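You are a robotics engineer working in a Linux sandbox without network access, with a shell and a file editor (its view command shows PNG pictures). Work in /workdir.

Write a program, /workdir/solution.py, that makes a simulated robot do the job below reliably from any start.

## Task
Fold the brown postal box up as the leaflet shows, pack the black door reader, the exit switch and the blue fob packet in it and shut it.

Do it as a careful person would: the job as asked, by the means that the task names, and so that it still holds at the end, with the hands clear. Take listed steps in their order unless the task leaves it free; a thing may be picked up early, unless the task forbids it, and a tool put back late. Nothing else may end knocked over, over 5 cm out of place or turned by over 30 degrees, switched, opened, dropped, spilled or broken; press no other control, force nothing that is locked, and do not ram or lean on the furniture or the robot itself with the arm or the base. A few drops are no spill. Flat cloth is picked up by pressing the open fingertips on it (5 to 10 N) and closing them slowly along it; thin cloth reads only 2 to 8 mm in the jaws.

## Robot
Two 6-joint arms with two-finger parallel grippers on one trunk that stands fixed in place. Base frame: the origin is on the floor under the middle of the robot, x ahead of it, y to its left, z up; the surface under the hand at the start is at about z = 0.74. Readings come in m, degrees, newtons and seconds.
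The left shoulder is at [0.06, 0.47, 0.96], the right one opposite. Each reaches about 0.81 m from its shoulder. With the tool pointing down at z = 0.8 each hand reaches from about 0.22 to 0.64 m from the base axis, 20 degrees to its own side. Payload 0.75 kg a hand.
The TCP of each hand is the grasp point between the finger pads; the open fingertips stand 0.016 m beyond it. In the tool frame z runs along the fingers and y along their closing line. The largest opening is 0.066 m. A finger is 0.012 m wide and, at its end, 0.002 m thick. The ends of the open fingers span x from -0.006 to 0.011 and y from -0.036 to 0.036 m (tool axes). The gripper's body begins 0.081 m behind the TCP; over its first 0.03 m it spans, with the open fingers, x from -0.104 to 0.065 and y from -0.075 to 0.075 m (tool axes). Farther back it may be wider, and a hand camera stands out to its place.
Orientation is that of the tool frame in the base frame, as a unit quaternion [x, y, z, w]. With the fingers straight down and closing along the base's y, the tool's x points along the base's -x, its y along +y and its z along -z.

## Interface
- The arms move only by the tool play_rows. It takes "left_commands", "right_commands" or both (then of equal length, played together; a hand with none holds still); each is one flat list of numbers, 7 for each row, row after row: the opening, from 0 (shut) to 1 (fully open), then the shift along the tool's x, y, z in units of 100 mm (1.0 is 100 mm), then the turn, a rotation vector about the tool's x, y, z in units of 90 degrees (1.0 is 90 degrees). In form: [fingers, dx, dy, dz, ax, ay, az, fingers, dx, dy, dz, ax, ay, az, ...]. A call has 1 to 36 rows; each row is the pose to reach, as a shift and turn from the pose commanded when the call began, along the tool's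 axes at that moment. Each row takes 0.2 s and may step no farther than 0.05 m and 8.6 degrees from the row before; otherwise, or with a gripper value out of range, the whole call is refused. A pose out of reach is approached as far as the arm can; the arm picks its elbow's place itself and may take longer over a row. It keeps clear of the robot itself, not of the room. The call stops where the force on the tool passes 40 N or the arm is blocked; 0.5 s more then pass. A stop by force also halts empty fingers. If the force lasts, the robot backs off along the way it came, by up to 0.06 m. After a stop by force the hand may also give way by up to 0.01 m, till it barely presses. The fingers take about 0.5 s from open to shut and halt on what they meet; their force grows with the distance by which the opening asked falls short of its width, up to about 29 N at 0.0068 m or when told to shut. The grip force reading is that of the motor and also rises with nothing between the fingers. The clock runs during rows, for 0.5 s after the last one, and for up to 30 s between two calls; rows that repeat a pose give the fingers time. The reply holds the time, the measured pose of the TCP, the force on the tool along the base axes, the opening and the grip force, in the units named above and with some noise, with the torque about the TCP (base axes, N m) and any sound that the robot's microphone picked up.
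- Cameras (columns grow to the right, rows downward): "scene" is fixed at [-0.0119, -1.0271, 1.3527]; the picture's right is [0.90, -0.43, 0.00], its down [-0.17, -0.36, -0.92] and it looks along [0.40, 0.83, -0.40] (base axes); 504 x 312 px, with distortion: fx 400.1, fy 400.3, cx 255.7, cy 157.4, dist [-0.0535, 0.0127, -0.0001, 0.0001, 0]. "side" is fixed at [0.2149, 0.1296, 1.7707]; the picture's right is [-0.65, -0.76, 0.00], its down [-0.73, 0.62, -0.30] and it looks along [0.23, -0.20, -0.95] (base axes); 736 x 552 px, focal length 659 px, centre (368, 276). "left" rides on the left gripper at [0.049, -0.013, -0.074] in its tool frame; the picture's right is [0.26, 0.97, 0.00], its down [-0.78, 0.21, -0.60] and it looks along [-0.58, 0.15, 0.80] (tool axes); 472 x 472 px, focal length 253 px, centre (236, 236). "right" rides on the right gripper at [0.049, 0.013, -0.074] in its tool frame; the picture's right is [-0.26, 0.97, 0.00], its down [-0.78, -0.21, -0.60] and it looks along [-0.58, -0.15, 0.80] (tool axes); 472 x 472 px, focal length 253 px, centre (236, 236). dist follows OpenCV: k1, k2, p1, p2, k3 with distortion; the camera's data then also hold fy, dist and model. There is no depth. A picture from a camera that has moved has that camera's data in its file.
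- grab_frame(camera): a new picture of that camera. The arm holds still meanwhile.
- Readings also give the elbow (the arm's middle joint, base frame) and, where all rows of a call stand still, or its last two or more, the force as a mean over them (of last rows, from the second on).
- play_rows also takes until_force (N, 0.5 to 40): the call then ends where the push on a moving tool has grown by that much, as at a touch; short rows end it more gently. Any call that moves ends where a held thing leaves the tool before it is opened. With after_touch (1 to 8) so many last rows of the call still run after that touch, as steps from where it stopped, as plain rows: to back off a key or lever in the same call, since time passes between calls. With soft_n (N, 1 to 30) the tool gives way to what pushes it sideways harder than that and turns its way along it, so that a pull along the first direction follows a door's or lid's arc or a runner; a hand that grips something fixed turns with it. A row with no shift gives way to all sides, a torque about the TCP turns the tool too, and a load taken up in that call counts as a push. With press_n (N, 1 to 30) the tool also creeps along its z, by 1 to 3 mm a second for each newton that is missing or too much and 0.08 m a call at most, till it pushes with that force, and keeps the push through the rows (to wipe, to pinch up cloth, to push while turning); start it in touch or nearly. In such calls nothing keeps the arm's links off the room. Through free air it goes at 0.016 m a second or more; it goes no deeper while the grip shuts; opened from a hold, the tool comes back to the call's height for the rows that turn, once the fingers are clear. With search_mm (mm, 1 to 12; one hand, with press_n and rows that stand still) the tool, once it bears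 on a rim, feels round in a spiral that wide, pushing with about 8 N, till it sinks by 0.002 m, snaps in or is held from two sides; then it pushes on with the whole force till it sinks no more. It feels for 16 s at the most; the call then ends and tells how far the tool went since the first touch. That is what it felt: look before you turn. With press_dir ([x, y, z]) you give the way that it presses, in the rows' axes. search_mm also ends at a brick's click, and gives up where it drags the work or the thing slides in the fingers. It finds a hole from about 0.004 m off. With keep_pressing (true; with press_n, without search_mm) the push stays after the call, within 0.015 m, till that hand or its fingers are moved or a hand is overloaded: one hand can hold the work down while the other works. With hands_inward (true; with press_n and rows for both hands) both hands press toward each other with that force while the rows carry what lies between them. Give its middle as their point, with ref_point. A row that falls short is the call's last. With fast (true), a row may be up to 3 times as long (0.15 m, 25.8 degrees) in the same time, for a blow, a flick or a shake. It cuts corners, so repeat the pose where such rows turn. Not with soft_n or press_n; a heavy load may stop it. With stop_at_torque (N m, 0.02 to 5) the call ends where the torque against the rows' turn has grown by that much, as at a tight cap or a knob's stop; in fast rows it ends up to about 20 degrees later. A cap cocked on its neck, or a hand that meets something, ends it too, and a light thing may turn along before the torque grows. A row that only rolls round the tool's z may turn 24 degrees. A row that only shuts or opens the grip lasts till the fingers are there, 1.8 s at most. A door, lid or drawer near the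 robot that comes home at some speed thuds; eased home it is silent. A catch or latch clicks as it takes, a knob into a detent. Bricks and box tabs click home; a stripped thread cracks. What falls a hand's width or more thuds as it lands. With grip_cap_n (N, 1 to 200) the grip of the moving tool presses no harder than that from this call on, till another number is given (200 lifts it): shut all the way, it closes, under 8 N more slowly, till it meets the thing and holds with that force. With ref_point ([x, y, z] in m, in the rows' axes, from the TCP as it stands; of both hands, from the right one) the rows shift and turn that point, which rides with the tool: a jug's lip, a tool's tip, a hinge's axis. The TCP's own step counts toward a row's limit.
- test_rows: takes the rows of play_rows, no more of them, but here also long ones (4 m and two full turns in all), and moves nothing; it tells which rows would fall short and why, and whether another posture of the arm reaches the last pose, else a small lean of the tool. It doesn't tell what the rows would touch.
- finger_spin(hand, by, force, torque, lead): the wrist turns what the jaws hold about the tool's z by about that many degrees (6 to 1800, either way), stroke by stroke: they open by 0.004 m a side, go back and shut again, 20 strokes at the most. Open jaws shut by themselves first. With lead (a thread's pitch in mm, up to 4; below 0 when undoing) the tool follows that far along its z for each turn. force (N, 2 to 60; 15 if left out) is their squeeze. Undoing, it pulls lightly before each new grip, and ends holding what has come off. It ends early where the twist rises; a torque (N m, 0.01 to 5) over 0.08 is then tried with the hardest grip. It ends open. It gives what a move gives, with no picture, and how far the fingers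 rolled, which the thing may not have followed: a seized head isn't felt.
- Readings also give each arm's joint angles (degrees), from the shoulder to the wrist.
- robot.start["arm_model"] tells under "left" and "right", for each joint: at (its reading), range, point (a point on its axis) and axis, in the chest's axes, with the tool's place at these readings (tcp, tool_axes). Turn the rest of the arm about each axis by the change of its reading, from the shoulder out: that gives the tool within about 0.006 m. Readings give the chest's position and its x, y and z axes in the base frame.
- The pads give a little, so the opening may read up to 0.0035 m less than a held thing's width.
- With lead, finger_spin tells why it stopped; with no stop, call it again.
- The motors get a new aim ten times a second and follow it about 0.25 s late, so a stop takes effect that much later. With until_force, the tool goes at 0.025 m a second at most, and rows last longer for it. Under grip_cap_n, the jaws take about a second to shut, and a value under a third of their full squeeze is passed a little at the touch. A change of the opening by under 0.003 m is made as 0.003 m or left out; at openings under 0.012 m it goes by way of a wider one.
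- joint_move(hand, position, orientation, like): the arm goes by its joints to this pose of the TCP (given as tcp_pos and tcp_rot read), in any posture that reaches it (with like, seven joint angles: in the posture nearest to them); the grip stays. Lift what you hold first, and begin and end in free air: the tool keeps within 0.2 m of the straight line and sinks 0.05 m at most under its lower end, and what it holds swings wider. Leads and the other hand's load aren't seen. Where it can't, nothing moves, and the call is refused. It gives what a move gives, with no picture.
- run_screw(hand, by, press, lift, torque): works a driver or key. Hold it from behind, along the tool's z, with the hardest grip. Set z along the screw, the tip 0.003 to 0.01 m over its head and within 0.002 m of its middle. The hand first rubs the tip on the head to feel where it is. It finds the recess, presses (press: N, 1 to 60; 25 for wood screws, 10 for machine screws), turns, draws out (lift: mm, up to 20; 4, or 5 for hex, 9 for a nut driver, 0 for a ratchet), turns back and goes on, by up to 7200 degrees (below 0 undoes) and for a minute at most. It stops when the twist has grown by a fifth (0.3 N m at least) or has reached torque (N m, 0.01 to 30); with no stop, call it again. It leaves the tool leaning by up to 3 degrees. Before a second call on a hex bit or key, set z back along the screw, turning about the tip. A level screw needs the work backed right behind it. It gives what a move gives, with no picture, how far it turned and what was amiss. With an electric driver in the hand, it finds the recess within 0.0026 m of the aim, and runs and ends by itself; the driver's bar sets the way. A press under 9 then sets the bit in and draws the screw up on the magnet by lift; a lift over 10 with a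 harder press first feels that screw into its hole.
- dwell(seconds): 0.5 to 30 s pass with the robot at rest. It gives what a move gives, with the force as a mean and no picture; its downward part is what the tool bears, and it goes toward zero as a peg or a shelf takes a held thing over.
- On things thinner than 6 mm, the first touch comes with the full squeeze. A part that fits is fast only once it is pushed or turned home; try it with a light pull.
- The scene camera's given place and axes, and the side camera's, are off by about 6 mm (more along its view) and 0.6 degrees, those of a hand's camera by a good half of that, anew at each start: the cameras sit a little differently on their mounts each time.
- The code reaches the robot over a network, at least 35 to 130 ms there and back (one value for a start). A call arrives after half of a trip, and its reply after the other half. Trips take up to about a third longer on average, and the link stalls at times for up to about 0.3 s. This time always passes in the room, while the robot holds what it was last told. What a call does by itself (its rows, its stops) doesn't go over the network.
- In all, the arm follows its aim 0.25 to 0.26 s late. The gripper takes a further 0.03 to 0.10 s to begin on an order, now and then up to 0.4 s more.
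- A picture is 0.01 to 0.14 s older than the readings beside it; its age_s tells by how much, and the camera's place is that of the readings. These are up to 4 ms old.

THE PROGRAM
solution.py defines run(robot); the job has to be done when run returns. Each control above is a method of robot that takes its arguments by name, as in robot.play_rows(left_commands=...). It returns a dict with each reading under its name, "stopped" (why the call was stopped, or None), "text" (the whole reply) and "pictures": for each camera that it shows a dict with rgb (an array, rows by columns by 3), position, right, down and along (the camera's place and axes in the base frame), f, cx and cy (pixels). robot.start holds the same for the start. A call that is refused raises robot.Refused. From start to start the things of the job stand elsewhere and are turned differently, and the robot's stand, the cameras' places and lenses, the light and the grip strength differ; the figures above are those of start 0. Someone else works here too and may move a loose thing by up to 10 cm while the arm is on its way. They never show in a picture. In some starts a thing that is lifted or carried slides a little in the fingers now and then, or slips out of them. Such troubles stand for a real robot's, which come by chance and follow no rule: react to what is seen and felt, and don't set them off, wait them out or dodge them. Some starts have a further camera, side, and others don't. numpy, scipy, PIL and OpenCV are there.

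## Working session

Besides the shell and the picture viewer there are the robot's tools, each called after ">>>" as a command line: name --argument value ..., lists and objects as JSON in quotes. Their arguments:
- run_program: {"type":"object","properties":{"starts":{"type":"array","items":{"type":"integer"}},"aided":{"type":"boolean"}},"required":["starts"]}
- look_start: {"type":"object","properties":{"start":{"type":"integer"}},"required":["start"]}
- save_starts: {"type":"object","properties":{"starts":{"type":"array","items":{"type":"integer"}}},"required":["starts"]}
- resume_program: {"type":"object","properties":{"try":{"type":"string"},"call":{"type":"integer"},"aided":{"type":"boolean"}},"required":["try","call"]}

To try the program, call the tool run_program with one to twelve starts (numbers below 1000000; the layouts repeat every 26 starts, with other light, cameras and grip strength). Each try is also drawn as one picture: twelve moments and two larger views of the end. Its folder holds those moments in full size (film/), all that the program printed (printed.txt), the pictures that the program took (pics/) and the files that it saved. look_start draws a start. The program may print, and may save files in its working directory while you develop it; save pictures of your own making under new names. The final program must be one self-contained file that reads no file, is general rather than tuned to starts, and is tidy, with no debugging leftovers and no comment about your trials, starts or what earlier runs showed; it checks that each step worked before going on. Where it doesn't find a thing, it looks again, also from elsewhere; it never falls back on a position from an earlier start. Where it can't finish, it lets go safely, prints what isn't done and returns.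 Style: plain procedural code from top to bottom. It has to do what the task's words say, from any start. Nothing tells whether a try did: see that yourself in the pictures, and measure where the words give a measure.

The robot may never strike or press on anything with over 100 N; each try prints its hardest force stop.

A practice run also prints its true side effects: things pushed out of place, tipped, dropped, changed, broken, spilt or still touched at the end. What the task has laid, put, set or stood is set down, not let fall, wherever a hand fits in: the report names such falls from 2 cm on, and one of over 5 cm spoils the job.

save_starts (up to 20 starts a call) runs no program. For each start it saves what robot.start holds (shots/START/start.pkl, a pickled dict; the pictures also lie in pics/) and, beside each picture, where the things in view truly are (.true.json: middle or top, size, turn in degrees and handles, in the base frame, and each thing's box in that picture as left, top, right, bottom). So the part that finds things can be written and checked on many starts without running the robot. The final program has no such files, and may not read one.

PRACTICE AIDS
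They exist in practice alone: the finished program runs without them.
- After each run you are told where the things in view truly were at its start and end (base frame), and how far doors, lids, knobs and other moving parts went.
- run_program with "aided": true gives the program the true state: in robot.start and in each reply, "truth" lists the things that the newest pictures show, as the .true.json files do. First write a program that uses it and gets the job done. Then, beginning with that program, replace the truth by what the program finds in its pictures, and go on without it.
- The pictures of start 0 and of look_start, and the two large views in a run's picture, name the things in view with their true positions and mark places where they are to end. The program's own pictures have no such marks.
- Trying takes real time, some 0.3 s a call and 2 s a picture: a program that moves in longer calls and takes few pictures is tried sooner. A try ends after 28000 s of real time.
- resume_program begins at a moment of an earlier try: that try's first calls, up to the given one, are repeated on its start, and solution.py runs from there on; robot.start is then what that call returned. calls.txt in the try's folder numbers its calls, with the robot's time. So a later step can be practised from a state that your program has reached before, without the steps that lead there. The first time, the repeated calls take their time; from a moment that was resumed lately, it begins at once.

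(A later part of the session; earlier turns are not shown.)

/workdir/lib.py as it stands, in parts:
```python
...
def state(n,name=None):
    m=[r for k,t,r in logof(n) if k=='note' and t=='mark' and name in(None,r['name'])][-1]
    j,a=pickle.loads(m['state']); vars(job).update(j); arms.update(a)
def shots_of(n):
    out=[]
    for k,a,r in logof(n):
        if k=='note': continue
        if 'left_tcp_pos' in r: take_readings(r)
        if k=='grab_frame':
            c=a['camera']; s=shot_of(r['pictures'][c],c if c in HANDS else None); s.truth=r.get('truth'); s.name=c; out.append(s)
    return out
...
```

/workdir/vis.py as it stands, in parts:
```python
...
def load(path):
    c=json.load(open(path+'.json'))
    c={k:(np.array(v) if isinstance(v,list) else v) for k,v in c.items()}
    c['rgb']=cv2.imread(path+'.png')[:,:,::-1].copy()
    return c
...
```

```bash
cd /workdir; cat src/g_moves.py
```

```text
# ---------------------------------------------------------------- moves round the box (mm, in the box's frame)

CORNER = np.array([8.5, 0, 16.6])
WIDE = JAWS / MM


def heading(degrees, lean=0):
    """The tool's axes when its tips lean toward this heading, with the closing line level."""
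    return rot('z', degrees) @ rot('y', -lean) @ DOWN


def placed(point, R, finger=0, width=WIDE):
    """The tool pose that puts one fingertip (1 or -1; 0 for the middle between them) at a point."""
    return job.box @ frame((point - R @ (CORNER + [0, finger * width / 2, 0])) * MM, R)


def reaches(hand, T):
    """Whether the arm reaches a pose with enough of its shoulder's range left to press there."""
    arm = arms[hand]
    wrist = apply(T, [0, 0, -0.2]) - arm.points[1]
    return np.linalg.norm(wrist) < 0.58 + 0.2 * min(wrist[2], 0.06)


def least_lean(hand, pose_for, start=0):
    """The smallest lean from start on at which the hand reaches the pose that pose_for gives for it."""
    return next((lean for lean in range(start, 56, 2) if reaches(hand, pose_for(lean))), 56)


def raised(T, height):
    return frame([0, 0, height * MM]) @ T


def on_panel(panel, point, **angles):
    return apply(folded(panel, {**job.angles, **angles}), np.array(point, float) * MM) / MM


def wrench(T, *loads):
    """The force and torque at the TCP that make up these (point, force) pairs."""
    total = np.zeros(6)
    for point, force in loads:
        force = job.box[:3, :3] @ force
        total += np.r_[force, cross(apply(job.box, point * MM) - T[:3, 3], force)]
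    return total


def travel(hand, T, grip=None, height=90):
    """Lifts the hand clear, carries it over and lowers it to T."""
    arm, level = arms[hand], TABLE + height * MM
    above = [raised(pose, max(0, level - pose[2, 3]) / MM) for pose in (arm.aim, T)]
    if arm.astray:
        move(**{hand: way(above[0])})
        reset_command(hand)
    move(**{hand: [way(above[0]), way(above[1], grip), way(T)]}, step=0.04)


def release(hand, height=40):
    """Takes the push off and lifts the hand."""
    arm = arms[hand]
    move(**{hand: [way(push=[0, 0, 0]), way(raised(arm.aim, 6)), way(raised(arm.aim, height))]}, step=0.012)


def park(hand):
    travel(hand, frame([0.33, 0.33 if hand == 'left' else -0.33, 0.95], DOWN))


def bear_down(hand, push_for, load, force):
    """Presses down until the wrist reads this force; gives the load that had to be asked for."""
    for _ in range(3):
        short = force - arms[hand].force[2]
        if abs(short) < 4:
            break
        load = np.clip(load + 0.7 * short, 2, 32)
        move(**{hand: way(push=push_for(load))})
    return load


def pin(hand, x, y, R, force=20, z=3):
    """Holds the card down with the shut fingers."""
    T = placed(np.array([x, y, z]), R)
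    travel(hand, raised(T, 10), 0)
    settle(hand, within=3 * MM, tries=2)
    move(**{hand: [way(T), way(push=-10 * Z)]}, step=0.005)
    bear_down(hand, lambda load: -load * Z, 10, force)


def wait(seconds):
    take_readings(job.robot.dwell(seconds=seconds))


def spanning(inner, outer, R, finger):
    """The tool pose nearest to the axes R with one fingertip at outer and the other at inner."""
    line = finger * unit(outer - inner)
    axis = cross(R[:, 1], line)
    return placed((inner + outer) / 2, turn(axis * np.arcsin(np.linalg.norm(axis)) / (np.linalg.norm(axis) + 1e-9)) @ R)


def fingertip(hand, finger):
    arm = arms[hand]
    return apply(inv(job.box) @ arm.pose, (CORNER + [0, finger * arm.width / MM / 2, 0]) * MM) / MM


def prise(hand, panel, edge, R, length, top=34, press=30, squeeze=10):
    """Bends a flat flap up: one finger holds the card down while the other grips the flap's edge and lifts it."""
    arm, out = arms[hand], CREASES[panel][2]
    finger, outer = np.sign(R[:, 1] @ out), np.array([*edge, -0.5]) + out * 4.5
    inner = outer - out * WIDE + 3.5 * Z
    T, load = spanning(inner, outer, R, finger), 14
    travel(hand, raised(T, 9), JAWS)
    settle(hand)
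    move(**{hand: [way(T), way(push=wrench(T, (inner, -load * Z), (outer, -2 * Z)))]}, step=0.004)
    load = bear_down(hand, lambda load: wrench(T, (inner, -load * Z), (outer, -2 * Z)), load, 24)
    rp('press', hand, panel)
    move(**{hand: way(grip=0)}, rest=5, options=dict(grip_cap_n=squeeze))
    rp('squeeze', hand, panel)
    first, inner, span = arm.pose, fingertip(hand, -finger), arm.width / MM
    arm.aim, arm.aim_q, arm.turned_at = first, arm.q.copy(), arm.q.copy()

    def stage(degrees):
        angle = np.radians(degrees)
        run, rise = span - length * (1 - np.cos(angle)), length * np.sin(angle) - 3
        tilt, width = np.arctan2(rise, run) + 3 / span, np.hypot(run, rise)
        swing = hinge(inner * MM, cross(out, Z), tilt)
        T = job.box @ swing @ frame(out * (width - span) / 2 * MM) @ inv(job.box) @ first
        lift = min(2.5, 12 * angle) * Z - (2 + 14 * tilt) * out
        return way(T, push=wrench(T, (inner, -load * Z), (inner + out * run + Z * rise, lift)))

    for angles in ([0], [3, 6], [9, 12, 15], np.arange(18, top + 1, 3)):
        load = np.clip(load + 0.6 * (press - arm.force[2]), 8, 32)
        move(**{hand: [stage(angle) for angle in angles]}, step=0.006)
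        rp('lifted %.0f' % load, hand, panel)
        if job.reply['stopped'] or arm.width < 0.04:
            break
    else:
        wait(3)
    move(**{hand: way(push=arm.push / 4)})
    move(**{hand: way(grip=JAWS)}, rest=1, options=dict(grip_cap_n=200))
    release(hand)


def sweep(hand, panel, edge, R, top, end=None, tilt=20):
    """Folds a bent flap over with the pad of one finger and holds it there till the crease has set."""
    arm, out = arms[hand], CREASES[panel][2]
    finger, length = np.sign(R[:, 1] @ out), np.subtract(edge, CREASES[panel][1]) @ out[:2]

    def stage(angle):
        axes = folded(panel, {**job.angles, panel: angle})[:3, :3]
        under = turn(cross(Z, out) * np.radians(np.interp(angle, [30, 80], [tilt, 0])))
        tip = on_panel(end or panel, [*edge, 0], **{panel: angle}) - 9 * (under @ Z if angle < 90 else axes @ out)
        tip[2] = max(tip[2], 2.5)
        push = axes @ (Z * np.interp(angle, [15, 90], [100, 200]) / length - out * np.interp(angle, [30, 70], [4.5, 0]))
        return placed(tip, under @ R, finger), job.box[:3, :3] @ push

    start = job.angles[panel]
    T, outward = stage(start)[0], job.box[:3, :3] @ out
    travel(hand, raised(frame(outward * 11 * MM) @ T, 3), JAWS)
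    settle(hand, within=2 * MM)
    path = [way(T), way(push=-outward * (4.5 if start < 45 else 2)), way()]
    path += [way(T, push=push) for T, push in map(stage, np.linspace(start, top, 2 + int((top - start) / 7))[1:])]
    move(**{hand: path}, step=0.006)
    rp('swept', hand, panel)
    for _ in range(4):
        if top > 135:
            reached = 180 - np.degrees(np.arcsin(min(1, (fingertip(hand, finger)[2] - 1.5) / (length - 11))))
            arm.push = arm.push - np.clip(0.45 * (top - reached), -5, 5) * np.r_[0.3 * outward + Z, 0, 0, 0]
            move(**{hand: way()})
            rp('firm %d' % reached, hand, panel)
        wait(1.5)
    rp('held', hand, panel)
    back = [stage(angle)[0] for angle in np.linspace(top, 0.6 * (top - 22), 6)]
    clear = frame(outward * 10 * MM) @ back[-1]
    move(**{hand: [way(T, push=[0, 0, 0]) for T in back] + [way(clear), way(raised(clear, 40))]}, step=0.012)


def fold_ear(hand, ear, top=161):
    """Takes an ear between the fingers and turns it in about its crease, far enough for the crease to set."""
    side, (x, y), out = CREASES[ear]
    down, way_round = -np.sign(x) * X, np.sign(x * y)
    along = way_round * Y
    on_ear = frame((np.array([x, y, 1.5]) - 13 * down + 38 * out - 2 * along) * MM,
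                   np.transpose([along, cross(down, along), down]))

    def stage(angle, tilt=91):
        return job.box @ folded(ear, {side: tilt, ear: angle}) @ on_ear

    first = stage(job.angles[ear], job.angles[side])
    travel(hand, first @ frame([0, 0, -0.03]), 0.03)
    settle(hand, within=3 * MM, tries=1)
    move(**{hand: [way(first), way(grip=4.5 * MM), way()]}, step=0.008)
    rp('forked', hand, ear, side)
    for part in np.array_split(np.linspace(job.angles[ear], top, 13), 3):
        move(**{hand: [way(stage(angle)) for angle in part]})
        rp('turned', hand, ear, side)
    wait(6)
    rp('held', hand, ear, side)
    back = [stage(angle) for angle in np.linspace(top, 0.62 * (top - 15), 6)]
    move(**{hand: [way(T) for T in back] + [way(grip=0.022), way(), way(back[-1] @ frame([0, 0, -0.04]))]}, step=0.012)


def roll_over(hand):
    """Curls the inner wall down over the ears and pinches it to the front wall, so that its tabs take."""
    N = ('front wall', 'wall top', 'inner wall', 'far side', 'far front ear')

    def stage(y, z, outer, tilt, push):
        R, width = rot('x', -tilt) @ DOWN, min(WIDE, (outer - y) / np.cos(np.radians(tilt)))
        return way(placed(np.array([0, y, z]), R, -1, width) @ frame([0.006, 0, 0]), width * MM,
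                   job.box[:3, :3] @ np.r_[0, push])

    def behind(front):
        tip = on_panel('inner wall', [0, 155, 0], **{'front wall': front})
        return stage(tip[1], tip[2], 200, 30, [-2, 0])

    travel(hand, behind(job.angles['front wall'] - 16).T, JAWS, height=140)
    settle(hand, within=2 * MM, tries=2)
    path = [behind(front) for front in np.linspace(job.angles['front wall'], 88, 5)]
    move(**{hand: path + [stage(66, 63, 105, 30, [-5, -5]), stage(60, 51, 84, 30, [-2, -8])]}, step=0.006)
    rp('bent', hand, *N)
    move(**{hand: stage(60, 44, 83.5, 30, [-2, -7])}, step=0.004)
    rp('creased', hand, *N)
    move(**{hand: [stage(52, 35, 83.5, 20, [-2, -3]), stage(47, 22, 83.5, 8, [-2, -2]), stage(47, 4, 83.5, 0, [0, -1])]}, step=0.005)
    rp('down', hand, *N)
    move(**{hand: [stage(y, 4, 83, 0, [0, -1]) for y in range(50, 74, 3)]})
    move(**{hand: way(grip=0)}, rest=3)
    rp('pinched', hand, *N)
    mark('pinched')
    move(**{hand: [way(push=[0, 0, 0]), way(grip=0.02), way()]})
    rp('open', hand, *N)
    release(hand, 70)


def shift_box(goal):
    """Slides the box by its front wall."""
    grasp = inv(job.box) @ placed(np.array([-5.5, 78, 22]), DOWN)
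    travel('left', raised(job.box @ grasp, 40), 0.03)
    move(left=[way(job.box @ grasp), way(grip=0)], rest=3, step=0.015)
    move(left=way(goal @ grasp), step=0.012)
    settle('left', within=2 * MM, tries=2)
    job.box = goal
    move(left=[way(grip=0.025), way(), way(raised(goal @ grasp, 60))], step=0.02)


def lift_lid(top=52):
    """Lifts the lid by its near wing till the back crease has set, so that a finger fits under it."""
    def stage(angle):
        angles = {'back wall': 0.85 * angle, 'lid': 0.15 * angle, 'near wing': job.angles['near wing'] + 5}
        return placed(on_panel('near wing', [-107, -203, 1.5], **angles) - [0, 5.5, 6], heading(90))

    travel('right', raised(stage(0), 35), 0.026)
    settle('right', within=2 * MM, tries=2)
    move(right=way(stage(0)), step=0.012)
    move(right=way(grip=0), rest=4, options=dict(grip_cap_n=10))
    rp('wing held', 'right', 'back wall', 'lid', 'near wing', 'lid flap')
    move(right=[way(stage(angle)) for angle in np.linspace(4, top, 13)], step=0.012)
    rp('lifted', 'right', 'back wall', 'lid', 'near wing', 'lid flap')
    wait(5)
    move(right=[way(stage(angle)) for angle in np.linspace(top, 22, 6)], step=0.015)
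    move(right=[way(grip=0.024), way(), way(raised(stage(22), 45))], options=dict(grip_cap_n=200), step=0.015)


def behind_lid(back, lid, width, x=0, inset=20):
    """The hand's pose with one finger on the lid's outer face, this far from its front edge."""
    R, angles = rot('x', 45) @ DOWN, {'back wall': back, 'lid': lid}
    along = rot('x', min(-back - lid, -45 if width else -68))[:, 1]
    return placed(on_panel('lid', [x, -284, 0 if width else -2], **angles) + inset * along, R, -1, width)


LID = ('back wall', 'lid', 'near wing', 'far wing', 'lid flap', 'near back ear')


def get_behind_lid(width, x=0):
    T = frame(job.box[:3, :3] @ [0, -0.01, -0.006]) @ behind_lid(job.angles['back wall'], job.angles['lid'], width, x)
    travel('right', T @ frame([0, 0, -0.035]), width * MM, height=210)
    move(right=way(T), step=0.012)


def raise_back():
    get_behind_lid(WIDE)
    rp('under', 'right', *LID)
    path = [(back, 0) for back in np.linspace(job.angles['back wall'], 88, 12)] + [(90, 6), (90, 12)]
    move(right=[way(behind_lid(*angles, WIDE)) for angles in path], step=0.012)
    rp('upright', 'right', *LID)
    wait(6)
    move(right=[way(behind_lid(back, 0, WIDE)) for back in np.linspace(90, 48, 6)], step=0.02)
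    move(right=way(arms['right'].aim @ frame([0, 0, -0.06])))


def shut_lid():
    pin('left', -55, 79.5, rot('x', -40) @ DOWN, 13, 51)
    get_behind_lid(0, 35)
    path = [behind_lid(back, 0, 0, 35) for back in np.linspace(job.angles['back wall'], 90, 8)]
    path += [behind_lid(90, lid, 0, 35, 20 + lid) for lid in np.linspace(6, 57, 9)]
    move(right=[way(T) for T in path], step=0.012)
    rp('over', 'right', *LID)
    release('left', 8)

    def tuck(y, z, tilt=11, push=(0, 0)):
        return way(placed(np.array([-30, y, z]), rot('x', -tilt) @ DOWN, 1), JAWS, job.box[:3, :3] @ np.r_[0, push])

    move(left=[way(placed(np.array([-50, 125, 80]), rot('x', -35) @ DOWN, 1, 0)),
               way(placed(np.array([-40, 125, 135]), rot('x', -20) @ DOWN, 1, 0)), tuck(100, 135)])
    rp('above', 'left', *LID)
    move(left=tuck(98, 88, push=(0, -2)), step=0.008)
    rp('taken', 'left', *LID)
    stop = placed(np.array([20, -86, 38]), rot('x', 45) @ DOWN, 0, 0)
    move(right=[way(arms['right'].aim @ frame([0, 0, -0.02])), way(stop @ frame([0, 0, -0.05])), way(stop @ frame([0, 0, -0.008]))])
    settle('right', within=2 * MM, tries=2)
    move(right=way(stop), step=0.004)
    rp('stop', 'right', *LID)
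    mark('stop')
    for y, z, push in ((84, 78, (-2, -2)), (72, 70, (-3, -2)), (70, 63, (-3, -2)), (71, 57, (-3, -2))):
        move(left=tuck(y, z, push=push), right=way(push=job.box[:3, :3] @ Y * -0.6 * push[0]), step=0.004)
        rp('tuck', 'left', *LID)
    move(left=tuck(88, 57, push=(0, -1)), right=way(push=[0, 0, 0]), step=0.004)
    rp('let go', 'left', *LID)
    for z in (60, 52):
        move(left=tuck(92, z, 0, (0, -4)), step=0.004)
        rp('down', 'left', *LID)
    move(left=tuck(92, 52, 0, (0, -10)), step=0.004)
    wait(8)
    rp('pressed', 'left', *LID)
    move(right=way(stop @ frame([0, 0, -0.06])))
    release('left', 110)
    for _ in range(3):
        wait(5)
        rp('off', 'left', *LID)
```

```bash
cd /workdir; for f in build.sh cal.py clear2.py aid.py drag.py e29.py e31.py e32.py e33.py lib.py dry.py tr.py; do echo "### $f"; cat $f; done
```

```text
### build.sh
#!/bin/bash
# build.sh exp.py [run_dir mark]
cd /workdir
cat src/[a-z]_*.py > solution.py
if [ -n "$2" ]; then python3 - "$2" "$3" >> solution.py <<'PY'
import pickle,sys,base64
L=pickle.load(open(sys.argv[1]+'/log.pkl','rb'))
m=[r for n,k,r in L if n=='note' and k=='mark' and r['name']==sys.argv[2]][-1]
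print('STATE =',repr(base64.b64encode(m['state']).decode())); print('N0 =',m['n']); print('resume call',m['n'],file=sys.stderr)
PY
fi
cat src/dev.py $1 >> solution.py
python3 -m py_compile solution.py
### cal.py
def az_of(h,p):
    s=arms[h].points[1]; return np.degrees(np.arctan2(p[1]-s[1],p[0]-s[0]))
def calib():
    b=truth()['']['centre']; rough=np.array([b[0],b[1],0]); job.box=box_frame(*rough)
    sights=[];fingers=[]
    move(left=way(frame([0.33,0.33,0.98],DOWN),JAWS),right=way(frame([0.33,-0.33,0.98],DOWN),JAWS))
    views={'left':[(-0.07,0.02,0.2,0,-15,0),(-0.07,0.08,0.11,0,0,-50),(0.03,0.13,0.1,0,0,-110),(0.0,0.1,0.06,10,0,20),(-0.05,-0.05,0.08,10,0,40)],
           'right':[(-0.08,-0.24,0.19,0,-15,40),(-0.1,-0.26,0.10,15,0,20),(-0.03,-0.3,0.08,10,0,110),(-0.1,-0.16,0.07,25,0,-20),(-0.06,-0.18,0.06,25,0,70)]}
    for h in HANDS:
        for i,(x,y,z,lean,pitch,yaw) in enumerate(views[h]):
            p=apply(job.box,[x,y,z]); az=az_of(h,p)
            pose=lambda lean: frame(p,rot('z',az)@rot('y',-lean)@rot('z',yaw-az)@rot('y',-pitch)@DOWN)
            move(**{h:way(pose(least_lean(h,pose,lean)))},rest=1)
            shot=look(h)
            m,info,n=sight_fingers(shot)
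            if n>25: fingers.append((h,m,info))
            s=sight_blank(shot,(40,40,25,15,8,4,3) if i==0 else (20,10,5,3,3)); sights.append(s)
            rms=calibrate(sights,fingers,rough)
            if i==4: say(h,n,m[:3]*1000,s.count,round(rms,2),np.degrees(arms[h].offsets),arms[h].mount[:3]*1000,(place_of(job.box)-rough)*1000,'miss',miss(h)[:3]*1000)
        move(**{h:way(frame([0.33,0.33 if h=='left' else -0.33,0.95],DOWN))})

TIP=np.array([0.003,0,0.0168])
def tip_at(p,R,side=0,w=0):
    """pose with a fingertip at box point p (mm); R in box axes"""
    return job.box@frame(np.array(p)*MM-R@(TIP+[0,side*w/2,0]),R)
def tips(h):
    a=arms[h]; return (apply(inv(job.box)@a.pose,[TIP+[0,s*a.width/2,0] for s in (-1,1)])*1000).round(1).tolist()
def st(tag,h,*names):
    T=truth(); b=T.get('')
    say(tag,tips(h),'w',round(arms[h].width*1000,1),'F',arms[h].force,'g',job.reply[h+'_grasp_force'],{n:T[n]['now'] for n in names if n in T},b and (b['centre'],b['yaw'],b.get('tilt')),job.reply['stopped'] or '',*[l for l in job.reply['text'].split('\n') if 'sound' in l or 'hear' in l])
def lean(h,p,deg,yaw):
    """tool leaning away from its shoulder by deg, yaw = heading of tool -x; in box axes"""
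    az=az_of(h,apply(job.box,np.array(p)*MM))
    return job.box[:3,:3].T@rot('z',az)@rot('y',-deg)@rot('z',yaw-az)@DOWN
def pin(h,p,R,force=8):
    x,y=p
    move(**{h:[way(tip_at([x,y,70],R),0),way(tip_at([x,y,10],R))]}); settle(h,within=2*MM)
    move(step=0.005,**{h:[way(tip_at([x,y,3],R)),way(push=[0,0,-force])]})
### clear2.py

def hand_spheres(hand,w):
    S=[(3-0.07*d,s*(w*500+1+0.21*d),17-d,5+0.27*d) for s in(-1,1) for d in (4,12,22,35,50,68,84)]
    S+=[(0,42,-90,30),(0,-42,-90,30),(0,0,-100,36),(0,0,-135,33),(0,0,-170,33),(0,0,-205,36),(-82,0,-105,30),(-45,0,-115,22),(52,-13 if hand=='left' else 13,-80,19)]
    return np.array(S)*MM
def arm_spheres(hand,q,w):
    a=arms[hand]; T=np.eye(4); P=[]
    for j in range(6):
        P.append(apply(T,a.points[j])); T=T@hinge(a.points[j],a.axes[j],q[j]-a.at[j])
    S=hand_spheres(hand,w); S[:,:3]=apply(T@a.tool,S[:,:3])
    return np.vstack([S,[[*(P[2]+(P[4]-P[2])*t),0.033] for t in np.linspace(0,0.9,7)]])
def gap(qs=None):
    A,B=[arm_spheres(h,(qs or {}).get(h,arms[h].q+arms[h].offsets),arms[h].grip*JAWS) for h in HANDS]
    return round(1000*(np.linalg.norm(A[:,None,:3]-B[None,:,:3],axis=2)-A[:,None,3]-B[None,:,3]).min())
NAMES={'right':'near','left':'far'}
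def angles():
    out={}
    for n,t in truth().items():
        if 'now' in t: out[n.replace('right','near').replace('left','far').replace('lid wing','wing')]=t['now']
    return out
### aid.py
def observe(*a,**k):
    if not hasattr(job,'angles'): job.angles={n:0.0 for n in CREASES}
    job.angles.update({n:v for n,v in angles().items() if n in CREASES})
    P,Q=[],[]
    for n,t in truth().items():
        n=n.replace('right','near').replace('left','far').replace('lid wing','wing')
        if n=='': P.append([0,0]); Q.append(t['centre'][:2])
        if n in('front wall','back wall','near side','far side') or (n in ('lid','lid flap','wall top') and abs(job.angles[CREASES[n][0]])<2 and abs(job.angles['back wall'])<2):
            P.append(np.array(CREASES[n][1])*MM); Q.append(t['pivot'][:2])
    P,Q=np.array(P,float),np.array(Q,float)
    if len(P)<3: say('observe: few',len(P)); return
    p,q=P-P.mean(0),Q-Q.mean(0); yaw=np.arctan2((p[:,0]*q[:,1]-p[:,1]*q[:,0]).sum(),(p*q).sum())
    T=box_frame(*(Q.mean(0)-rot('z',np.degrees(yaw))[:2,:2]@P.mean(0)),yaw)
    if not hasattr(job,'to_cal'): job.to_cal=job.box@inv(T)
    job.box=job.to_cal@T
def show(tag='',cam=None):
    if cam: job.reply={**job.reply,'truth':job.robot.grab_frame(camera=cam)['truth']}
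    observe(); say(tag,place_of(job.box)*[1000,1000,57.3],' '.join(''.join(w[0] for w in k.split())+'=%.0f'%v for k,v in job.angles.items() if abs(v)>1),'t',job.reply['clock'],'gap',gap())
MUTE=set()
def rp(tag,h,*N):
    if tag.split()[0] in MUTE and not job.reply['stopped']: return
    a=arms[h]; A=angles(); b=truth().get('')
    say(tag,*[' '.join('%.1f'%v for v in fingertip(h,s))+' |' for s in(-1,1)],'F',*a.force.round().astype(int),'g',job.reply[h+'_grasp_force'],[A.get(n) for n in N],*(np.round(apply(inv(job.box)@job.to_cal,b['centre'])*1000).astype(int) if b else ''),('gap',gap()) if gap()<15 else '',(job.reply['stopped'] or '')[:90],job.reply.get('heard',''),'ASTRAY' if a.astray else '')

def bend(h,panel,edge,az,lean,length,**k):
    for i in range(3):
        prise(h,panel,edge,heading(az,lean),length,**k); show(panel,h)
        if job.angles[panel]>9: return True
    raise Trouble(panel)
### drag.py
def drag(goal):
    spots={'left':(np.array([-20,30,3]),heading(-50,15)),'right':(np.array([-20,-230,3]),heading(40,15))}
    for h,(p,R) in spots.items(): travel(h,raised(placed(p,R),10),0)
    for i in range(3):
        move(step=0.005,**{h:[way(placed(p,R)),way(push=[0,0,-4])] for h,(p,R) in spots.items()})
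        d=unit(goal[:3,3]-job.box[:3,3]); job.box=frame(d*0.005)@goal
        move(step=0.008,rest=2,**{h:[way(push=d*5-Z*4),way(placed(p,R))] for h,(p,R) in spots.items()})
        move(step=0.01,**{h:[way(push=[0,0,0]),way(raised(arms[h].aim,15))] for h in HANDS})
        show('dragged','left')
        if np.linalg.norm(goal[:3,3]-job.box[:3,3])<0.006: break
        move(**{h:way(raised(placed(p,R),10)) for h,(p,R) in spots.items()})
### e29.py
def roll2(hand,L=13,F=16):
    N=('front wall','wall top','inner wall','far side','far front ear')
    def stage(front, top, inner, lever, force, tilt=30):
        angles = {'front wall': front, 'wall top': top, 'inner wall': inner}
        tip = on_panel('inner wall', [0, 136+lever, 0], **angles)
        R = rot('x', -tilt) @ DOWN
        width = min(WIDE, (np.interp(top+inner, [20, 60, 95], [220, 100, 83]) - tip[1]) / np.cos(np.radians(tilt)))
        press = folded('inner wall', angles)[:3, 2] * force
        press[1] = min(press[1], -2)
        return way(placed(tip, R, -1, width) @ frame([0.006, 0, 0]), width * MM, job.box[:3, :3] @ press)
    first = stage(job.angles['front wall'] - 14, 2,20,L+6,2)
    travel(hand, first.T, JAWS, height=150)
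    settle(hand, within=2 * MM, tries=2)
    move(**{hand: [stage(front, 2,20,L+6,2) for front in np.linspace(job.angles['front wall'], 88, 5)]}, step=0.01)
    rp('upright', hand, *N)
    for keys in ([(90,15,25,L+4,6),(90,30,28,L+2,8)],[(90,45,30,L,10),(90,60,30,L,12)],[(90,75,30,L,14),(90,88,25,L,F)],[(90,88,25,L,F+5)]):
        move(**{hand: [stage(*k) for k in keys]}, step=0.004,rest=1); rp('top %d'%keys[-1][1], hand, *N)
        if job.reply['stopped']: return
    wait(5); rp('held', hand, *N)
    for keys in ([(90,85,35,L+6,12,28),(90,80,45,L+12,8,24)],[(90,75,60,30,6,18),(90,70,75,34,5,12)],[(90,65,95,36,5,6),(90,60,110,36,3,2)],[(90,80,100,36,0,0)]):
        move(**{hand: [stage(*k) for k in keys]}, step=0.004,rest=1); rp('curl %d'%keys[-1][2], hand, *N)
        if job.reply['stopped']: return
    move(**{hand: way(grip=0)}, rest=3); rp('pinched', hand, *N)
    move(**{hand: [way(push=[0, 0, 0]), way(grip=0.03), way()]}); rp('open', hand, *N)
    release(hand, 70)
def main(robot):
    MUTE.update(['press','squeeze','lifted','forked','turned','swept','firm'])
    set_up_arms(robot.start); job.shots=[]; calib(); show('cal','left')
    x=max(0.385,job.box[0,3]-0.10); drag(box_frame(x,x-0.18,0)); mark('moved')
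    travel('right',placed(np.array([0,-280,100]),heading(30,10)))
    bend('left','far side',(139.5,0),-90,5,48)
    bend('left','near side',(-139.5,0),-90,5,48)
    park('left'); pin('right',0,-66,heading(65,42)); show('pinned','left'); mark('pinned')
    sweep('left','far side',(139.5,35),heading(-90,18),157); show('','left')
    sweep('left','near side',(-139.5,35),heading(-90,18),157); show('','left'); mark('sides')
    if min(job.angles['far side'],job.angles['near side'])<80: return
    park('left'); release('right'); pin('right',-20,-265,heading(60,30),14); show('pinned','left'); mark('lidpin')
    for e in ('far front ear','near front ear','near back ear','far back ear'):
        fold_ear('left',e); show('','left')
    mark('ears'); release('right'); MUTE.add('held')
    bend('left','inner wall',(0,183),0,0,50,top=45)
    pin('right',5,-58,heading(75,42)); show('pinned','left'); mark('basepin')
    sweep('left','front wall',(0,183),heading(0,0),88,'inner wall'); show('','left'); mark('front')
    roll2('left'); show('','left'); mark('rolled')
### e31.py
def main(robot):
    MUTE.update(['press','squeeze','forked','turned','swept','firm']); observe()
    release('right'); reset_command('right'); travel('right',placed(np.array([0,-280,100]),heading(30,10))); say(miss('right')*1000)
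    N=('front wall','wall top','inner wall')
    pin('left',-5,76.5,DOWN,12,52); rp('seat',"left",*N)
    for f in (20,):
        move(left=way(push=-f*Z),rest=2); rp('seat %d'%f,'left',*N)
    release('left'); show('seated','left')
    shift_box(box_frame(0.388,0.17,0)); show('shifted','left'); park('left'); mark('shifted')
    MUTE.add('lifted')
    bend('right','far wing',(127.5,-243),90,9,40.5)
    bend('right','near wing',(-127.5,-225),90,5,40.5)
    bend('right','lid flap',(0,-322),0,5,39); mark('bent')
    MUTE.remove('lifted')
    travel('right',placed(np.array([0,-300,100]),heading(90,30)))
    pin('left',0,-150,heading(-70,30)@rot('z',-60)); show('pinned','right')
    sweep('right','far wing',(127.5,-240),heading(90,30),156); show('','right')
    sweep('right','near wing',(-127.5,-240),heading(90,30),156); show('','right'); mark('wings')
    travel('right',placed(np.array([30,-330,100]),rot('x',20)@DOWN))
    release('left'); pin('left',-40,-175,heading(-45,40)); show('pinned','right')
    sweep('right','lid flap',(30,-322),rot('x',20)@DOWN,168); show('','right'); mark('flap')
    release('left'); pin('left',0,77,heading(-90,45),13,51); show('pinned','right')
    lift_lid(); show('','right'); mark('lifted')
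    swing_lid(); mark('down')
### e32.py
def main(robot):
    MUTE.update(['press','squeeze','forked','turned','swept','firm']); observe()
    travel('right',placed(np.array([0,-300,100]),heading(90,30)))
    pin('left',15,-158,heading(-70,30)@rot('z',-60),22); show('pinned','right')
    sweep('right','far wing',(127.5,-238),heading(90,34),152); show('','right')
    sweep('right','near wing',(-127.5,-248),heading(107,22),156,tilt=15); show('','right'); mark('wings')
    sweep('right','lid flap',(30,-322),rot('x',15)@DOWN,122,tilt=10); show('','right'); mark('flap')
    release('left'); pin('left',0,20,heading(-90,28),15); show('pinned','right')
    lift_lid(); show('','right'); mark('lifted')
    raise_back(); show('','right'); mark('back')
    release('left'); travel('right',frame([0.33,-0.3,0.98],DOWN),height=220)
    shift_box(box_frame(0.375,0.055,0)); show('shifted','left'); mark('near')
    MUTE.clear(); shut_lid(); show('','right'); mark('shut')
### e33.py
def main(robot):
    observe(); shut_lid(); show('','right'); mark('shut')
### lib.py
import pickle,sys,glob
exec(''.join(open(f).read() for f in sorted(glob.glob('/workdir/src/[a-z]_*.py'))))
np.set_printoptions(precision=2,suppress=True,linewidth=190)
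def logof(n): return pickle.load(open(sorted(glob.glob(f"/workdir/runs/{n:03d}*" if isinstance(n,int) else f"/workdir/runs/{n}"))[0]+'/log.pkl','rb'))
def state(n,name=None):
    m=[r for k,t,r in logof(n) if k=='note' and t=='mark' and name in(None,r['name'])][-1]
    j,a=pickle.loads(m['state']); vars(job).update(j); arms.update(a)
def shots_of(n):
    out=[]
    for k,a,r in logof(n):
        if k=='note': continue
        if 'left_tcp_pos' in r: take_readings(r)
        if k=='grab_frame':
            c=a['camera']; s=shot_of(r['pictures'][c],c if c in HANDS else None); s.truth=r.get('truth'); s.name=c; out.append(s)
    return out
def canvas(shot,k=3): return cv2.resize(shot.rgb[...,::-1].astype(np.uint8),None,fx=k,fy=k,interpolation=cv2.INTER_CUBIC)
def dots(im,at,k=3,col=(0,0,255),r=1):
    for u,v in at*k:
        if abs(u)<1e4 and abs(v)<1e4: cv2.circle(im,(int(u),int(v)),r,col,-1)
def rect(s,cam,x0,x1,y0,y1,z,k,grid=10):
    xs=x0+(np.arange(int((x1-x0)*k))+.5)/k; ys=y1-(np.arange(int((y1-y0)*k))+.5)/k
    Xg,Yg=np.meshgrid(xs,ys); uv=(pixels(s,apply(inv(cam),np.stack([Xg,Yg,0*Xg+z],-1)*MM))-.5).astype(np.float32)
    im=cv2.remap(s.rgb[...,::-1].astype(np.uint8),uv[...,0],uv[...,1],cv2.INTER_CUBIC)
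    for x in range(int(np.ceil(x0/grid))*grid,int(x1),grid):
        for y in range(int(np.ceil(y0/grid))*grid,int(y1),grid): cv2.circle(im,(int((x-x0)*k),int((y1-y)*k)),2,(0,0,255),-1)
        cv2.putText(im,str(x),(int((x-x0)*k)-14,14),0,.4,(255,255,255))
    for y in range(int(np.ceil(y0/grid))*grid,int(y1),grid): cv2.putText(im,str(y),(0,int((y1-y)*k)+4),0,.4,(255,255,255))
    return im
### dry.py
# offline kinematic dry run: exec(open('dry.py').read()) after lib.py; records min gap between hands and hand-to-panel clearance
exec(open('clear2.py').read())
LOG=[]
def rp(*a): pass
def mark(*a): pass
def settle(*a,**k): return True
def wait(s): pass
def bear_down(h,f,load,force): return load
POLY={'near side':[(-91.5,-78.5),(-139.5,-78.5),(-139.5,78.5),(-91.5,78.5)],'near front ear':[(-95,78.5),(-138,78.5),(-138,118),(-127,138.5),(-95,138.5)],
'near back ear':[(-95,-78.5),(-138,-78.5),(-138,-113),(-127,-133.5),(-95,-133.5)],'front wall':[(-92.5,81.5),(92.5,81.5),(92.5,129),(-92.5,129)],
'inner wall':[(-88,136),(88,136),(86,183),(-86,183)],'back wall':[(-91,-81.5),(91,-81.5),(91,-130),(-91,-130)],'lid':[(-87,-130),(87,-130),(87,-283),(-87,-283)],
'lid flap':[(-82,-283),(82,-283),(71,-322),(-71,-322)],'near wing':[(-87,-136),(-98,-139),(-110,-150),(-120,-165),(-127.5,-180),(-127.5,-260.5),(-87,-275)]}
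for k in list(POLY):
    if k.startswith('near'): POLY[k.replace('near','far')]=[(-x,y) for x,y in POLY[k]]
def grid(poly):
    P=np.array(poly,np.float32); G=[(x,y,1.5) for x in np.arange(P[:,0].min(),P[:,0].max()+1,4) for y in np.arange(P[:,1].min(),P[:,1].max()+1,4) if cv2.pointPolygonTest(P,(float(x),float(y)),True)>-1]
    return np.array(G)*MM
GR={k:grid(v) for k,v in POLY.items()}
def panel_gaps(h,skip=2,angles=None):
    a=arms[h]; S=hand_spheres(h,a.grip*JAWS); S[:,:3]=apply(a.pose,S[:,:3]); S=np.delete(S,[i for i in range(14) if i%7<skip],0)
    out={k:round(1000*(np.linalg.norm(apply(job.box@folded(k,angles or job.angles),G)[:,None]-S[None,:,:3],axis=2)-S[:,3]).min()) for k,G in GR.items()}
    out['table']=round(1000*(S[:,2]-S[:,3]-TABLE).min()); return out
def send(rows,**o):
    for i in range(len(next(iter(rows.values())))):
        for h in rows:
            a=arms[h]; a.sent=rows[h][i][0]
        for h in rows: pass
    LOG.append(0)
_plan=plan_rows
GAPS=[]
def command_for(arm,q,push):
    arm.q=q.copy(); arm.pose=arm.read=forward(arm,q+arm.offsets)[0]; arm.width=max(arm.grip*JAWS,0.003); arm.force=np.array([0,0,30.])
    GAPS.append((gap(),np.linalg.norm(apply(arm.pose,[0,0,-0.2])-arm.points[1]),(np.minimum(q-arm.limits[:,0],arm.limits[:,1]-q)).min(),(np.minimum(q-arm.limits[:,0],arm.limits[:,1]-q)).argmin(),*np.degrees(q),*apply(inv(job.box),arm.pose[:3,3])*1000)); return q
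def report(tag):
    G=np.array(GAPS); print(tag,'gap',G[:,0].min(),'reach %.3f'%G[:,1].max(),'limit %.0f'%np.degrees(G[:,2].min())); pr(G); GAPS.clear()
def pr(G):
    if G[:,0].min()<12: print('   gap at',G[G[:,0].argmin(),10:].round())
    if G[:,2].min()<0.05: print('   limit at',G[G[:,2].argmin(),3:].round())
def put(h,T,grip=0):
    a=arms[h]; q,e=solve(a,T,a.q+a.offsets); a.q=q-a.offsets; a.aim_q=a.q.copy(); a.aim=a.pose=T; a.grip=grip/JAWS; return e
### tr.py
import pickle,sys,glob
d=sys.argv[1]; a,b=int(sys.argv[2]),int(sys.argv[3]); names=sys.argv[4:]
d=glob.glob(f'runs/{d}*')[0]
L=pickle.load(open(d+'/log.pkl','rb'))
n=int(open(d+'/solution.py').read().split('\nN0 = ')[1].split()[0]) if '\nN0 = ' in open(d+'/solution.py').read() else 0
for k,arg,r in L[1:]:
    if k=='note': continue
    n+=1
    if a<=n<=b:
        T={''.join(w[0] for w in t['name'].replace('brown postal box','').replace('right','near').replace('left','far').replace('lid wing','wing').split()):t for t in r.get('truth',[])}
        print(n,k[:4],[T.get(x,{}).get('now') for x in names],T.get('',{}).get('centre'),T.get('',{}).get('yaw'),'L',r.get('left_wrist_force',''),r.get('left_grip_width',''),'R',r.get('right_wrist_force',''),(r.get('stopped') or '')[:60])
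```

View /workdir/start0/pics/000_side.png

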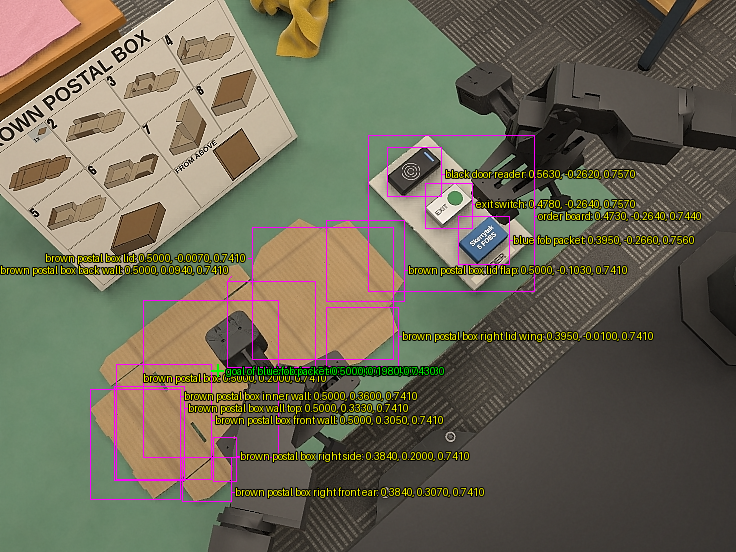

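View /workdir/start0/pics/000_scene.png

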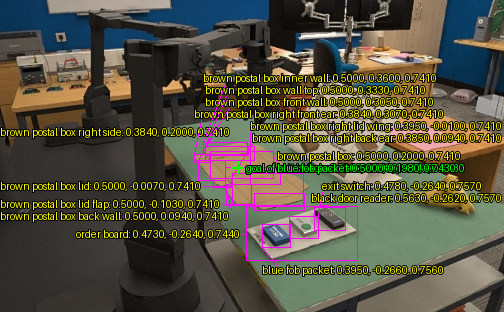

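```bash
cd /workdir; ls runs | tail -15; ls runs/053_start0 runs/052_start0; cat runs/052_start0/out.txt; cat runs/053_start0/out.txt; ls shots/0 shots/0/pics; df -h . | tail -1; for i in $(seq 0 25); do [ -f shots/$i/pics/000_side.png ] && echo -n "$i "; done
```

```text
040_start22
041_start22
042_start0
042_start22
043_start0
044_start0
045_start0
046_start0
047_start0
048_start0
049_start0
050_start0
051_start0
052_start0
053_start0
runs/052_start0:
calls.txt
film
film.png
log.pkl
out.txt
pics
printed.txt
solution.py

runs/053_start0:
calls.txt
film
film.png
log.pkl
out.txt
pics
printed.txt
solution.py
[272] pinned [391.8 182.9  -0.2] ns=90 fs=90 nfe=90 ffe=90 nbe=83 fbe=84 fw=89 wt=91 iw=88 lf=15 nw=16 fw=15 t 556.7 gap 117
[284] held 59.4 -236.5 17.5 | -6.6 -236.0 17.3 | F 1 -1 1 g 0.4 [151.0] 1 -1 2    
[286]  [392.7 181.9  -0.9] ns=90 fs=90 nfe=90 ffe=90 nbe=83 fbe=84 fw=89 wt=91 iw=88 lf=15 nw=16 fw=96 t 581.2 gap 66
[298] held 6.7 -230.4 13.0 | -56.5 -249.5 13.4 | F -3 -2 2 g 0.3 [158.0] 0 -1 2    
[300]  [392.3 181.8  -0.1] ns=90 fs=90 nfe=90 ffe=90 nbe=83 fbe=84 fw=89 wt=91 iw=88 lf=15 nw=94 fw=96 t 605.7 gap 43
[300] MARK wings
[309] held 27.6 -263.8 28.5 | 26.7 -200.1 45.7 | F 0 -4 2 g 0.5 [127.2] 0 -1 2    
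[311]  [392.3 181.8  -0.1] ns=90 fs=90 nfe=90 ffe=90 nbe=83 fbe=84 fw=89 wt=91 iw=88 lf=75 nw=94 fw=96 t 629.5 gap 71
[311] MARK flap
[316] pinned [392.9 180.9  -0.3] ns=90 fs=90 nfe=90 ffe=90 nbe=83 fbe=84 fw=89 wt=91 iw=88 lf=75 nw=94 fw=96 t 639.0 gap 203
[320] wing held -83.8 -211.4 13.3 | -86.2 -211.4 13.3 | F -1 -2 6 g 9.7 [-0.0, 0.0, 91.7, 74.6] 1 0 1    
[321] lifted -85.0 -155.2 96.8 | -87.4 -155.2 96.8 | F -3 -8 0 g 10.7 [42.0, 8.2, 91.1, 74.6] 1 0 1    
[325]  [393.2 181.    0. ] ns=89 fs=90 nfe=90 ffe=90 nbe=85 fbe=85 fw=89 wt=91 iw=88 bw=15 lf=75 nw=91 fw=96 t 661.4 gap 86
[325] MARK lifted
[327] under 0.7 -273.9 34.1 | 0.5 -227.2 80.7 | F -2 -1 2 g 0.0 [None, -0.7, 90.9, 95.6, 74.6, 84.9] 0 0 1    
[328] upright 0.7 -58.5 177.8 | 0.7 -11.5 224.2 | F -4 -6 -1 g 0.2 [89.8, 10.3, None, 95.6, 74.6, 89.6] 0 0 1    
[332]  [393.2 181.    0. ] ns=89 fs=90 nfe=90 ffe=90 nbe=86 fbe=86 fw=89 wt=91 iw=88 bw=42 lf=75 nw=91 fw=96 t 685.3 gap 178
[332] MARK back
[339] shifted [372.9  52.4  -0.1] ns=89 fs=90 nfe=90 ffe=90 nbe=85 fbe=86 fw=89 wt=90 iw=89 bw=40 lf=74 nw=91 fw=96 t 702.2 gap 310
[339] MARK near
[346] over 36.2 -18.5 98.6 | 36.2 -18.5 98.6 | F 0 0 3 g 20.1 [90.5, 52.2, 90.9, 95.5, 74.5, None] 1 -1 1    
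[348] above -35.3 35.8 144.9 | -35.1 100.7 132.9 | F -2 2 0 g 0.0 [90.5, 52.9, 90.9, 95.5, 74.5, 90.0] 1 0 1    
[349] taken -33.4 32.4 97.5 | -33.3 97.2 85.2 | F 0 0 2 g 0.0 [90.5, 67.2, 90.9, 95.5, 74.5, None] 1 -1 1    
[352] stop 21.9 -87.2 38.6 | 21.9 -87.2 38.6 | F -1 -2 1 g 20.7 [90.5, 67.5, 90.9, 95.5, 74.5, 90.0] 1 -1 1    
[352] MARK stop
[353] tuck -37.6 20.2 88.0 | -37.1 85.1 75.9 | F -2 3 2 g 0.0 [90.5, 69.0, 90.9, 95.5, 74.9, 90.0] 0 1 1    
[353] back 19.6 -83.1 38.8 | 19.6 -83.1 38.8 | F -2 -3 1 g 21.2 [] 0 1 1    
[354] tuck -41.9 5.3 79.8 | -41.1 70.1 67.6 | F -2 4 1 g 0.0 [90.1, 71.4, 90.9, 95.5, 100.6, 89.7] -1 2 1    
[354] back 19.0 -81.5 39.0 | 19.0 -81.5 39.0 | F -1 -4 2 g 20.1 [] -1 2 1    
[355] tuck -43.3 -4.1 72.7 | -42.0 60.9 60.8 | F -2 6 2 g 0.0 [88.8, 75.6, 90.9, 95.5, 116.4, 89.5] -1 2 1    
[355] back 19.0 -81.5 38.8 | 19.0 -81.5 38.8 | F 0 -4 1 g 20.7 [] -1 2 1    
[356] tuck -43.2 -5.9 70.4 | -42.1 58.9 57.8 | F -2 4 6 g 0.5 [87.3, 78.4, 90.9, 95.5, 119.3, 89.4] -1 3 1    
[356] back 19.7 -81.9 38.6 | 19.7 -81.9 38.6 | F -1 -6 1 g 20.4 [] -1 3 1    
[357] tuck -42.3 -6.7 69.0 | -41.4 58.0 55.9 | F -3 7 11 g 0.0 [86.1, 80.7, 90.9, 95.4, 119.5, 89.3] -1 3 2    
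[357] back 20.4 -82.5 38.5 | 20.4 -82.5 38.5 | F 0 -6 2 g 20.8 [] -1 3 2    
[358] let go -33.5 21.7 65.7 | -33.6 86.4 52.9 | F 1 -3 2 g 0.2 [90.5, 79.1, 90.9, 95.3, 114.4, 90.0] 9 24 1    
[359] down -31.1 17.0 69.1 | -31.6 82.9 67.2 | F -3 2 15 g 0.3 [86.6, 84.4, 90.9, 95.1, 115.3, 89.3] 10 24 7    
[360] down -30.3 13.1 66.7 | -30.7 79.0 63.9 | F -1 2 21 g 0.8 [87.1, 90.4, 90.9, 94.5, 115.2, 89.4] 10 23 15    
[362] pressed -30.0 12.8 66.5 | -30.4 78.7 63.6 | F -3 2 26 g 1.1 [87.1, 90.4, 90.9, 94.3, 115.2, 89.4] 11 22 15    
[365] off -33.8 25.1 108.7 | -33.8 91.1 109.2 | F 0 0 -2 g 0.0 [82.9, 64.5, 90.9, 94.3, 75.0, 89.1] 9 25 1    
[366] off -33.7 24.9 110.3 | -33.6 90.9 110.7 | F 0 -1 -1 g 0.0 [82.8, 64.1, 90.9, 94.3, 75.0, 89.1] 9 25 1    
[367] off -33.3 24.2 111.2 | -33.2 90.2 111.5 | F 0 0 0 g 0.1 [82.7, 63.9, 90.9, 94.3, 75.0, 89.0] 9 25 1    
[368]  [381.6  77.6   4.2] ns=89 fs=90 nfe=90 ffe=90 nbe=89 fbe=89 fw=89 wt=90 iw=89 bw=83 l=64 lf=75 nw=91 fw=94 t 771.0 gap 132
[368] MARK shut
[346] over 35.6 -19.8 97.2 | 35.6 -19.8 97.2 | F 0 -1 3 g 20.4 [90.5, 52.6, 90.9, 95.5, 74.5, None] 1 -1 1    
[348] above -35.6 35.8 144.8 | -35.2 100.7 132.8 | F -2 2 -1 g 0.0 [90.5, 53.2, 90.9, 95.5, 74.5, 90.0] 1 -1 1    
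[349] taken -33.3 33.1 96.9 | -33.2 98.0 84.8 | F 0 0 3 g 0.1 [90.5, 67.5, 90.9, 95.5, 74.5, None] 1 -1 1    
[352] stop 21.7 -86.7 38.5 | 21.7 -86.7 38.5 | F -2 -2 1 g 20.4 [90.5, 67.8, 90.9, 95.5, 74.5, 90.0] 1 -1 1    
[352] MARK stop
[353] tuck -36.0 18.0 87.1 | -35.3 82.9 74.9 | F -2 2 1 g 0.1 [90.5, 69.3, 90.9, 95.5, 76.4, 90.0] 1 0 2    
[354] tuck -35.7 6.9 77.7 | -35.1 71.9 65.8 | F -2 4 2 g 0.2 [90.1, 72.8, 90.9, 95.5, 96.2, 89.7] 2 0 1    
[355] tuck -35.7 4.6 72.3 | -35.1 69.5 60.4 | F -2 4 3 g 0.0 [89.8, 76.1, 90.9, 95.5, 100.6, 89.6] 2 0 1    
[356] tuck -35.4 3.8 67.9 | -34.9 68.7 55.5 | F 0 2 2 g 0.2 [89.7, 78.8, 90.9, 95.5, 104.0, 89.6] 2 0 1    
[357] let go -33.0 22.3 65.7 | -32.7 87.2 53.6 | F 2 -4 0 g 0.0 [90.3, 80.2, 90.9, 95.5, 96.1, 89.8] 4 13 1    
[358] down -34.4 29.4 53.5 | -33.9 95.4 54.8 | F -2 3 1 g 0.0 [90.1, 88.1, 90.9, 95.5, 91.8, 89.7] 4 17 1    
[359] down -34.6 27.8 49.8 | -34.0 93.8 50.7 | F -1 0 14 g 0.1 [88.5, 92.1, 90.9, 95.5, 87.9, 89.5] 4 17 1    
[361] pressed -34.5 27.7 49.6 | -34.0 93.7 50.6 | F 0 0 18 g 0.1 [88.5, 92.2, 90.9, 95.5, 87.8, 89.5] 4 17 1    
[364] off -34.5 26.0 157.7 | -34.1 92.0 158.6 | F 0 -1 -1 g 0.0 [87.4, 92.5, 90.9, 95.5, 87.1, 89.4] 4 17 2    
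[365] off -34.3 25.5 159.3 | -34.0 91.5 160.0 | F 0 0 -2 g 0.1 [87.4, 92.5, 90.9, 95.5, 87.1, 89.4] 4 17 2    
[366] off -33.8 24.8 160.7 | -33.4 90.8 161.2 | F 1 0 -1 g 0.0 [87.4, 92.5, 90.9, 95.5, 87.1, 89.4] 4 17 2    
[367]  [376.1  69.6   0.3] ns=89 fs=90 nfe=90 ffe=90 nbe=89 fbe=89 fw=89 wt=90 iw=89 bw=87 l=92 lf=87 nw=91 fw=96 t 770.7 gap 139
[367] MARK shut
shots/0:
pics
start.pkl

shots/0/pics:
000_left.json
000_left.png
000_left.true.json
000_right.json
000_right.png
000_right.true.json
000_scene.json
000_scene.png
000_scene.true.json
000_side.json
000_side.png
000_side.true.json
/dev/vda        252G  2.0G   80G   3% /
0 1 2 3 4 5 6 7 8 9 10 11 12 13 14 15 16 17 18 19 20 21 22 23 24 25 
```

```bash
cd /workdir; cat > /tmp/m.py <<'E'
exec(open('lib.py').read())
ims=[]
for n,mk in (('042_start0','pinned'),('052_start0','near')):
    state(n,mk)
    S=shots_of(n); print(n,len(S))
    pick=S[-8:] if n.startswith('042') else S[1:8:2]
    ims+=[cv2.resize(s.rgb[...,::-1].astype(np.uint8),(400,400),interpolation=cv2.INTER_AREA) for s in pick]
ims=ims[:12]
cv2.imwrite('/tmp/a.png',np.vstack([np.hstack(ims[i:i+4]) for i in range(0,12,4)]))
E
python3 /tmp/m.py; python3 - <<'E'
import json
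for i in range(26):
    T={t['name']:t for t in json.load(open(f'/workdir/shots/{i}/pics/000_side.true.json'))} if isinstance(json.load(open(f'/workdir/shots/{i}/pics/000_side.true.json')),list) else None
    if T is None: print(json.load(open(f'/workdir/shots/{i}/pics/000_side.true.json')).keys()); break
    print(i,T.get('brown postal box',{}).get('centre',[0,0])[:2],*[(T[n]['centre'][:2],T[n]['yaw']) if n in T else None for n in ('black door reader','exit switch','blue fob packet')])
E
```

```text
042_start0 27
052_start0 9
dict_keys(['time_s', 'things'])
```

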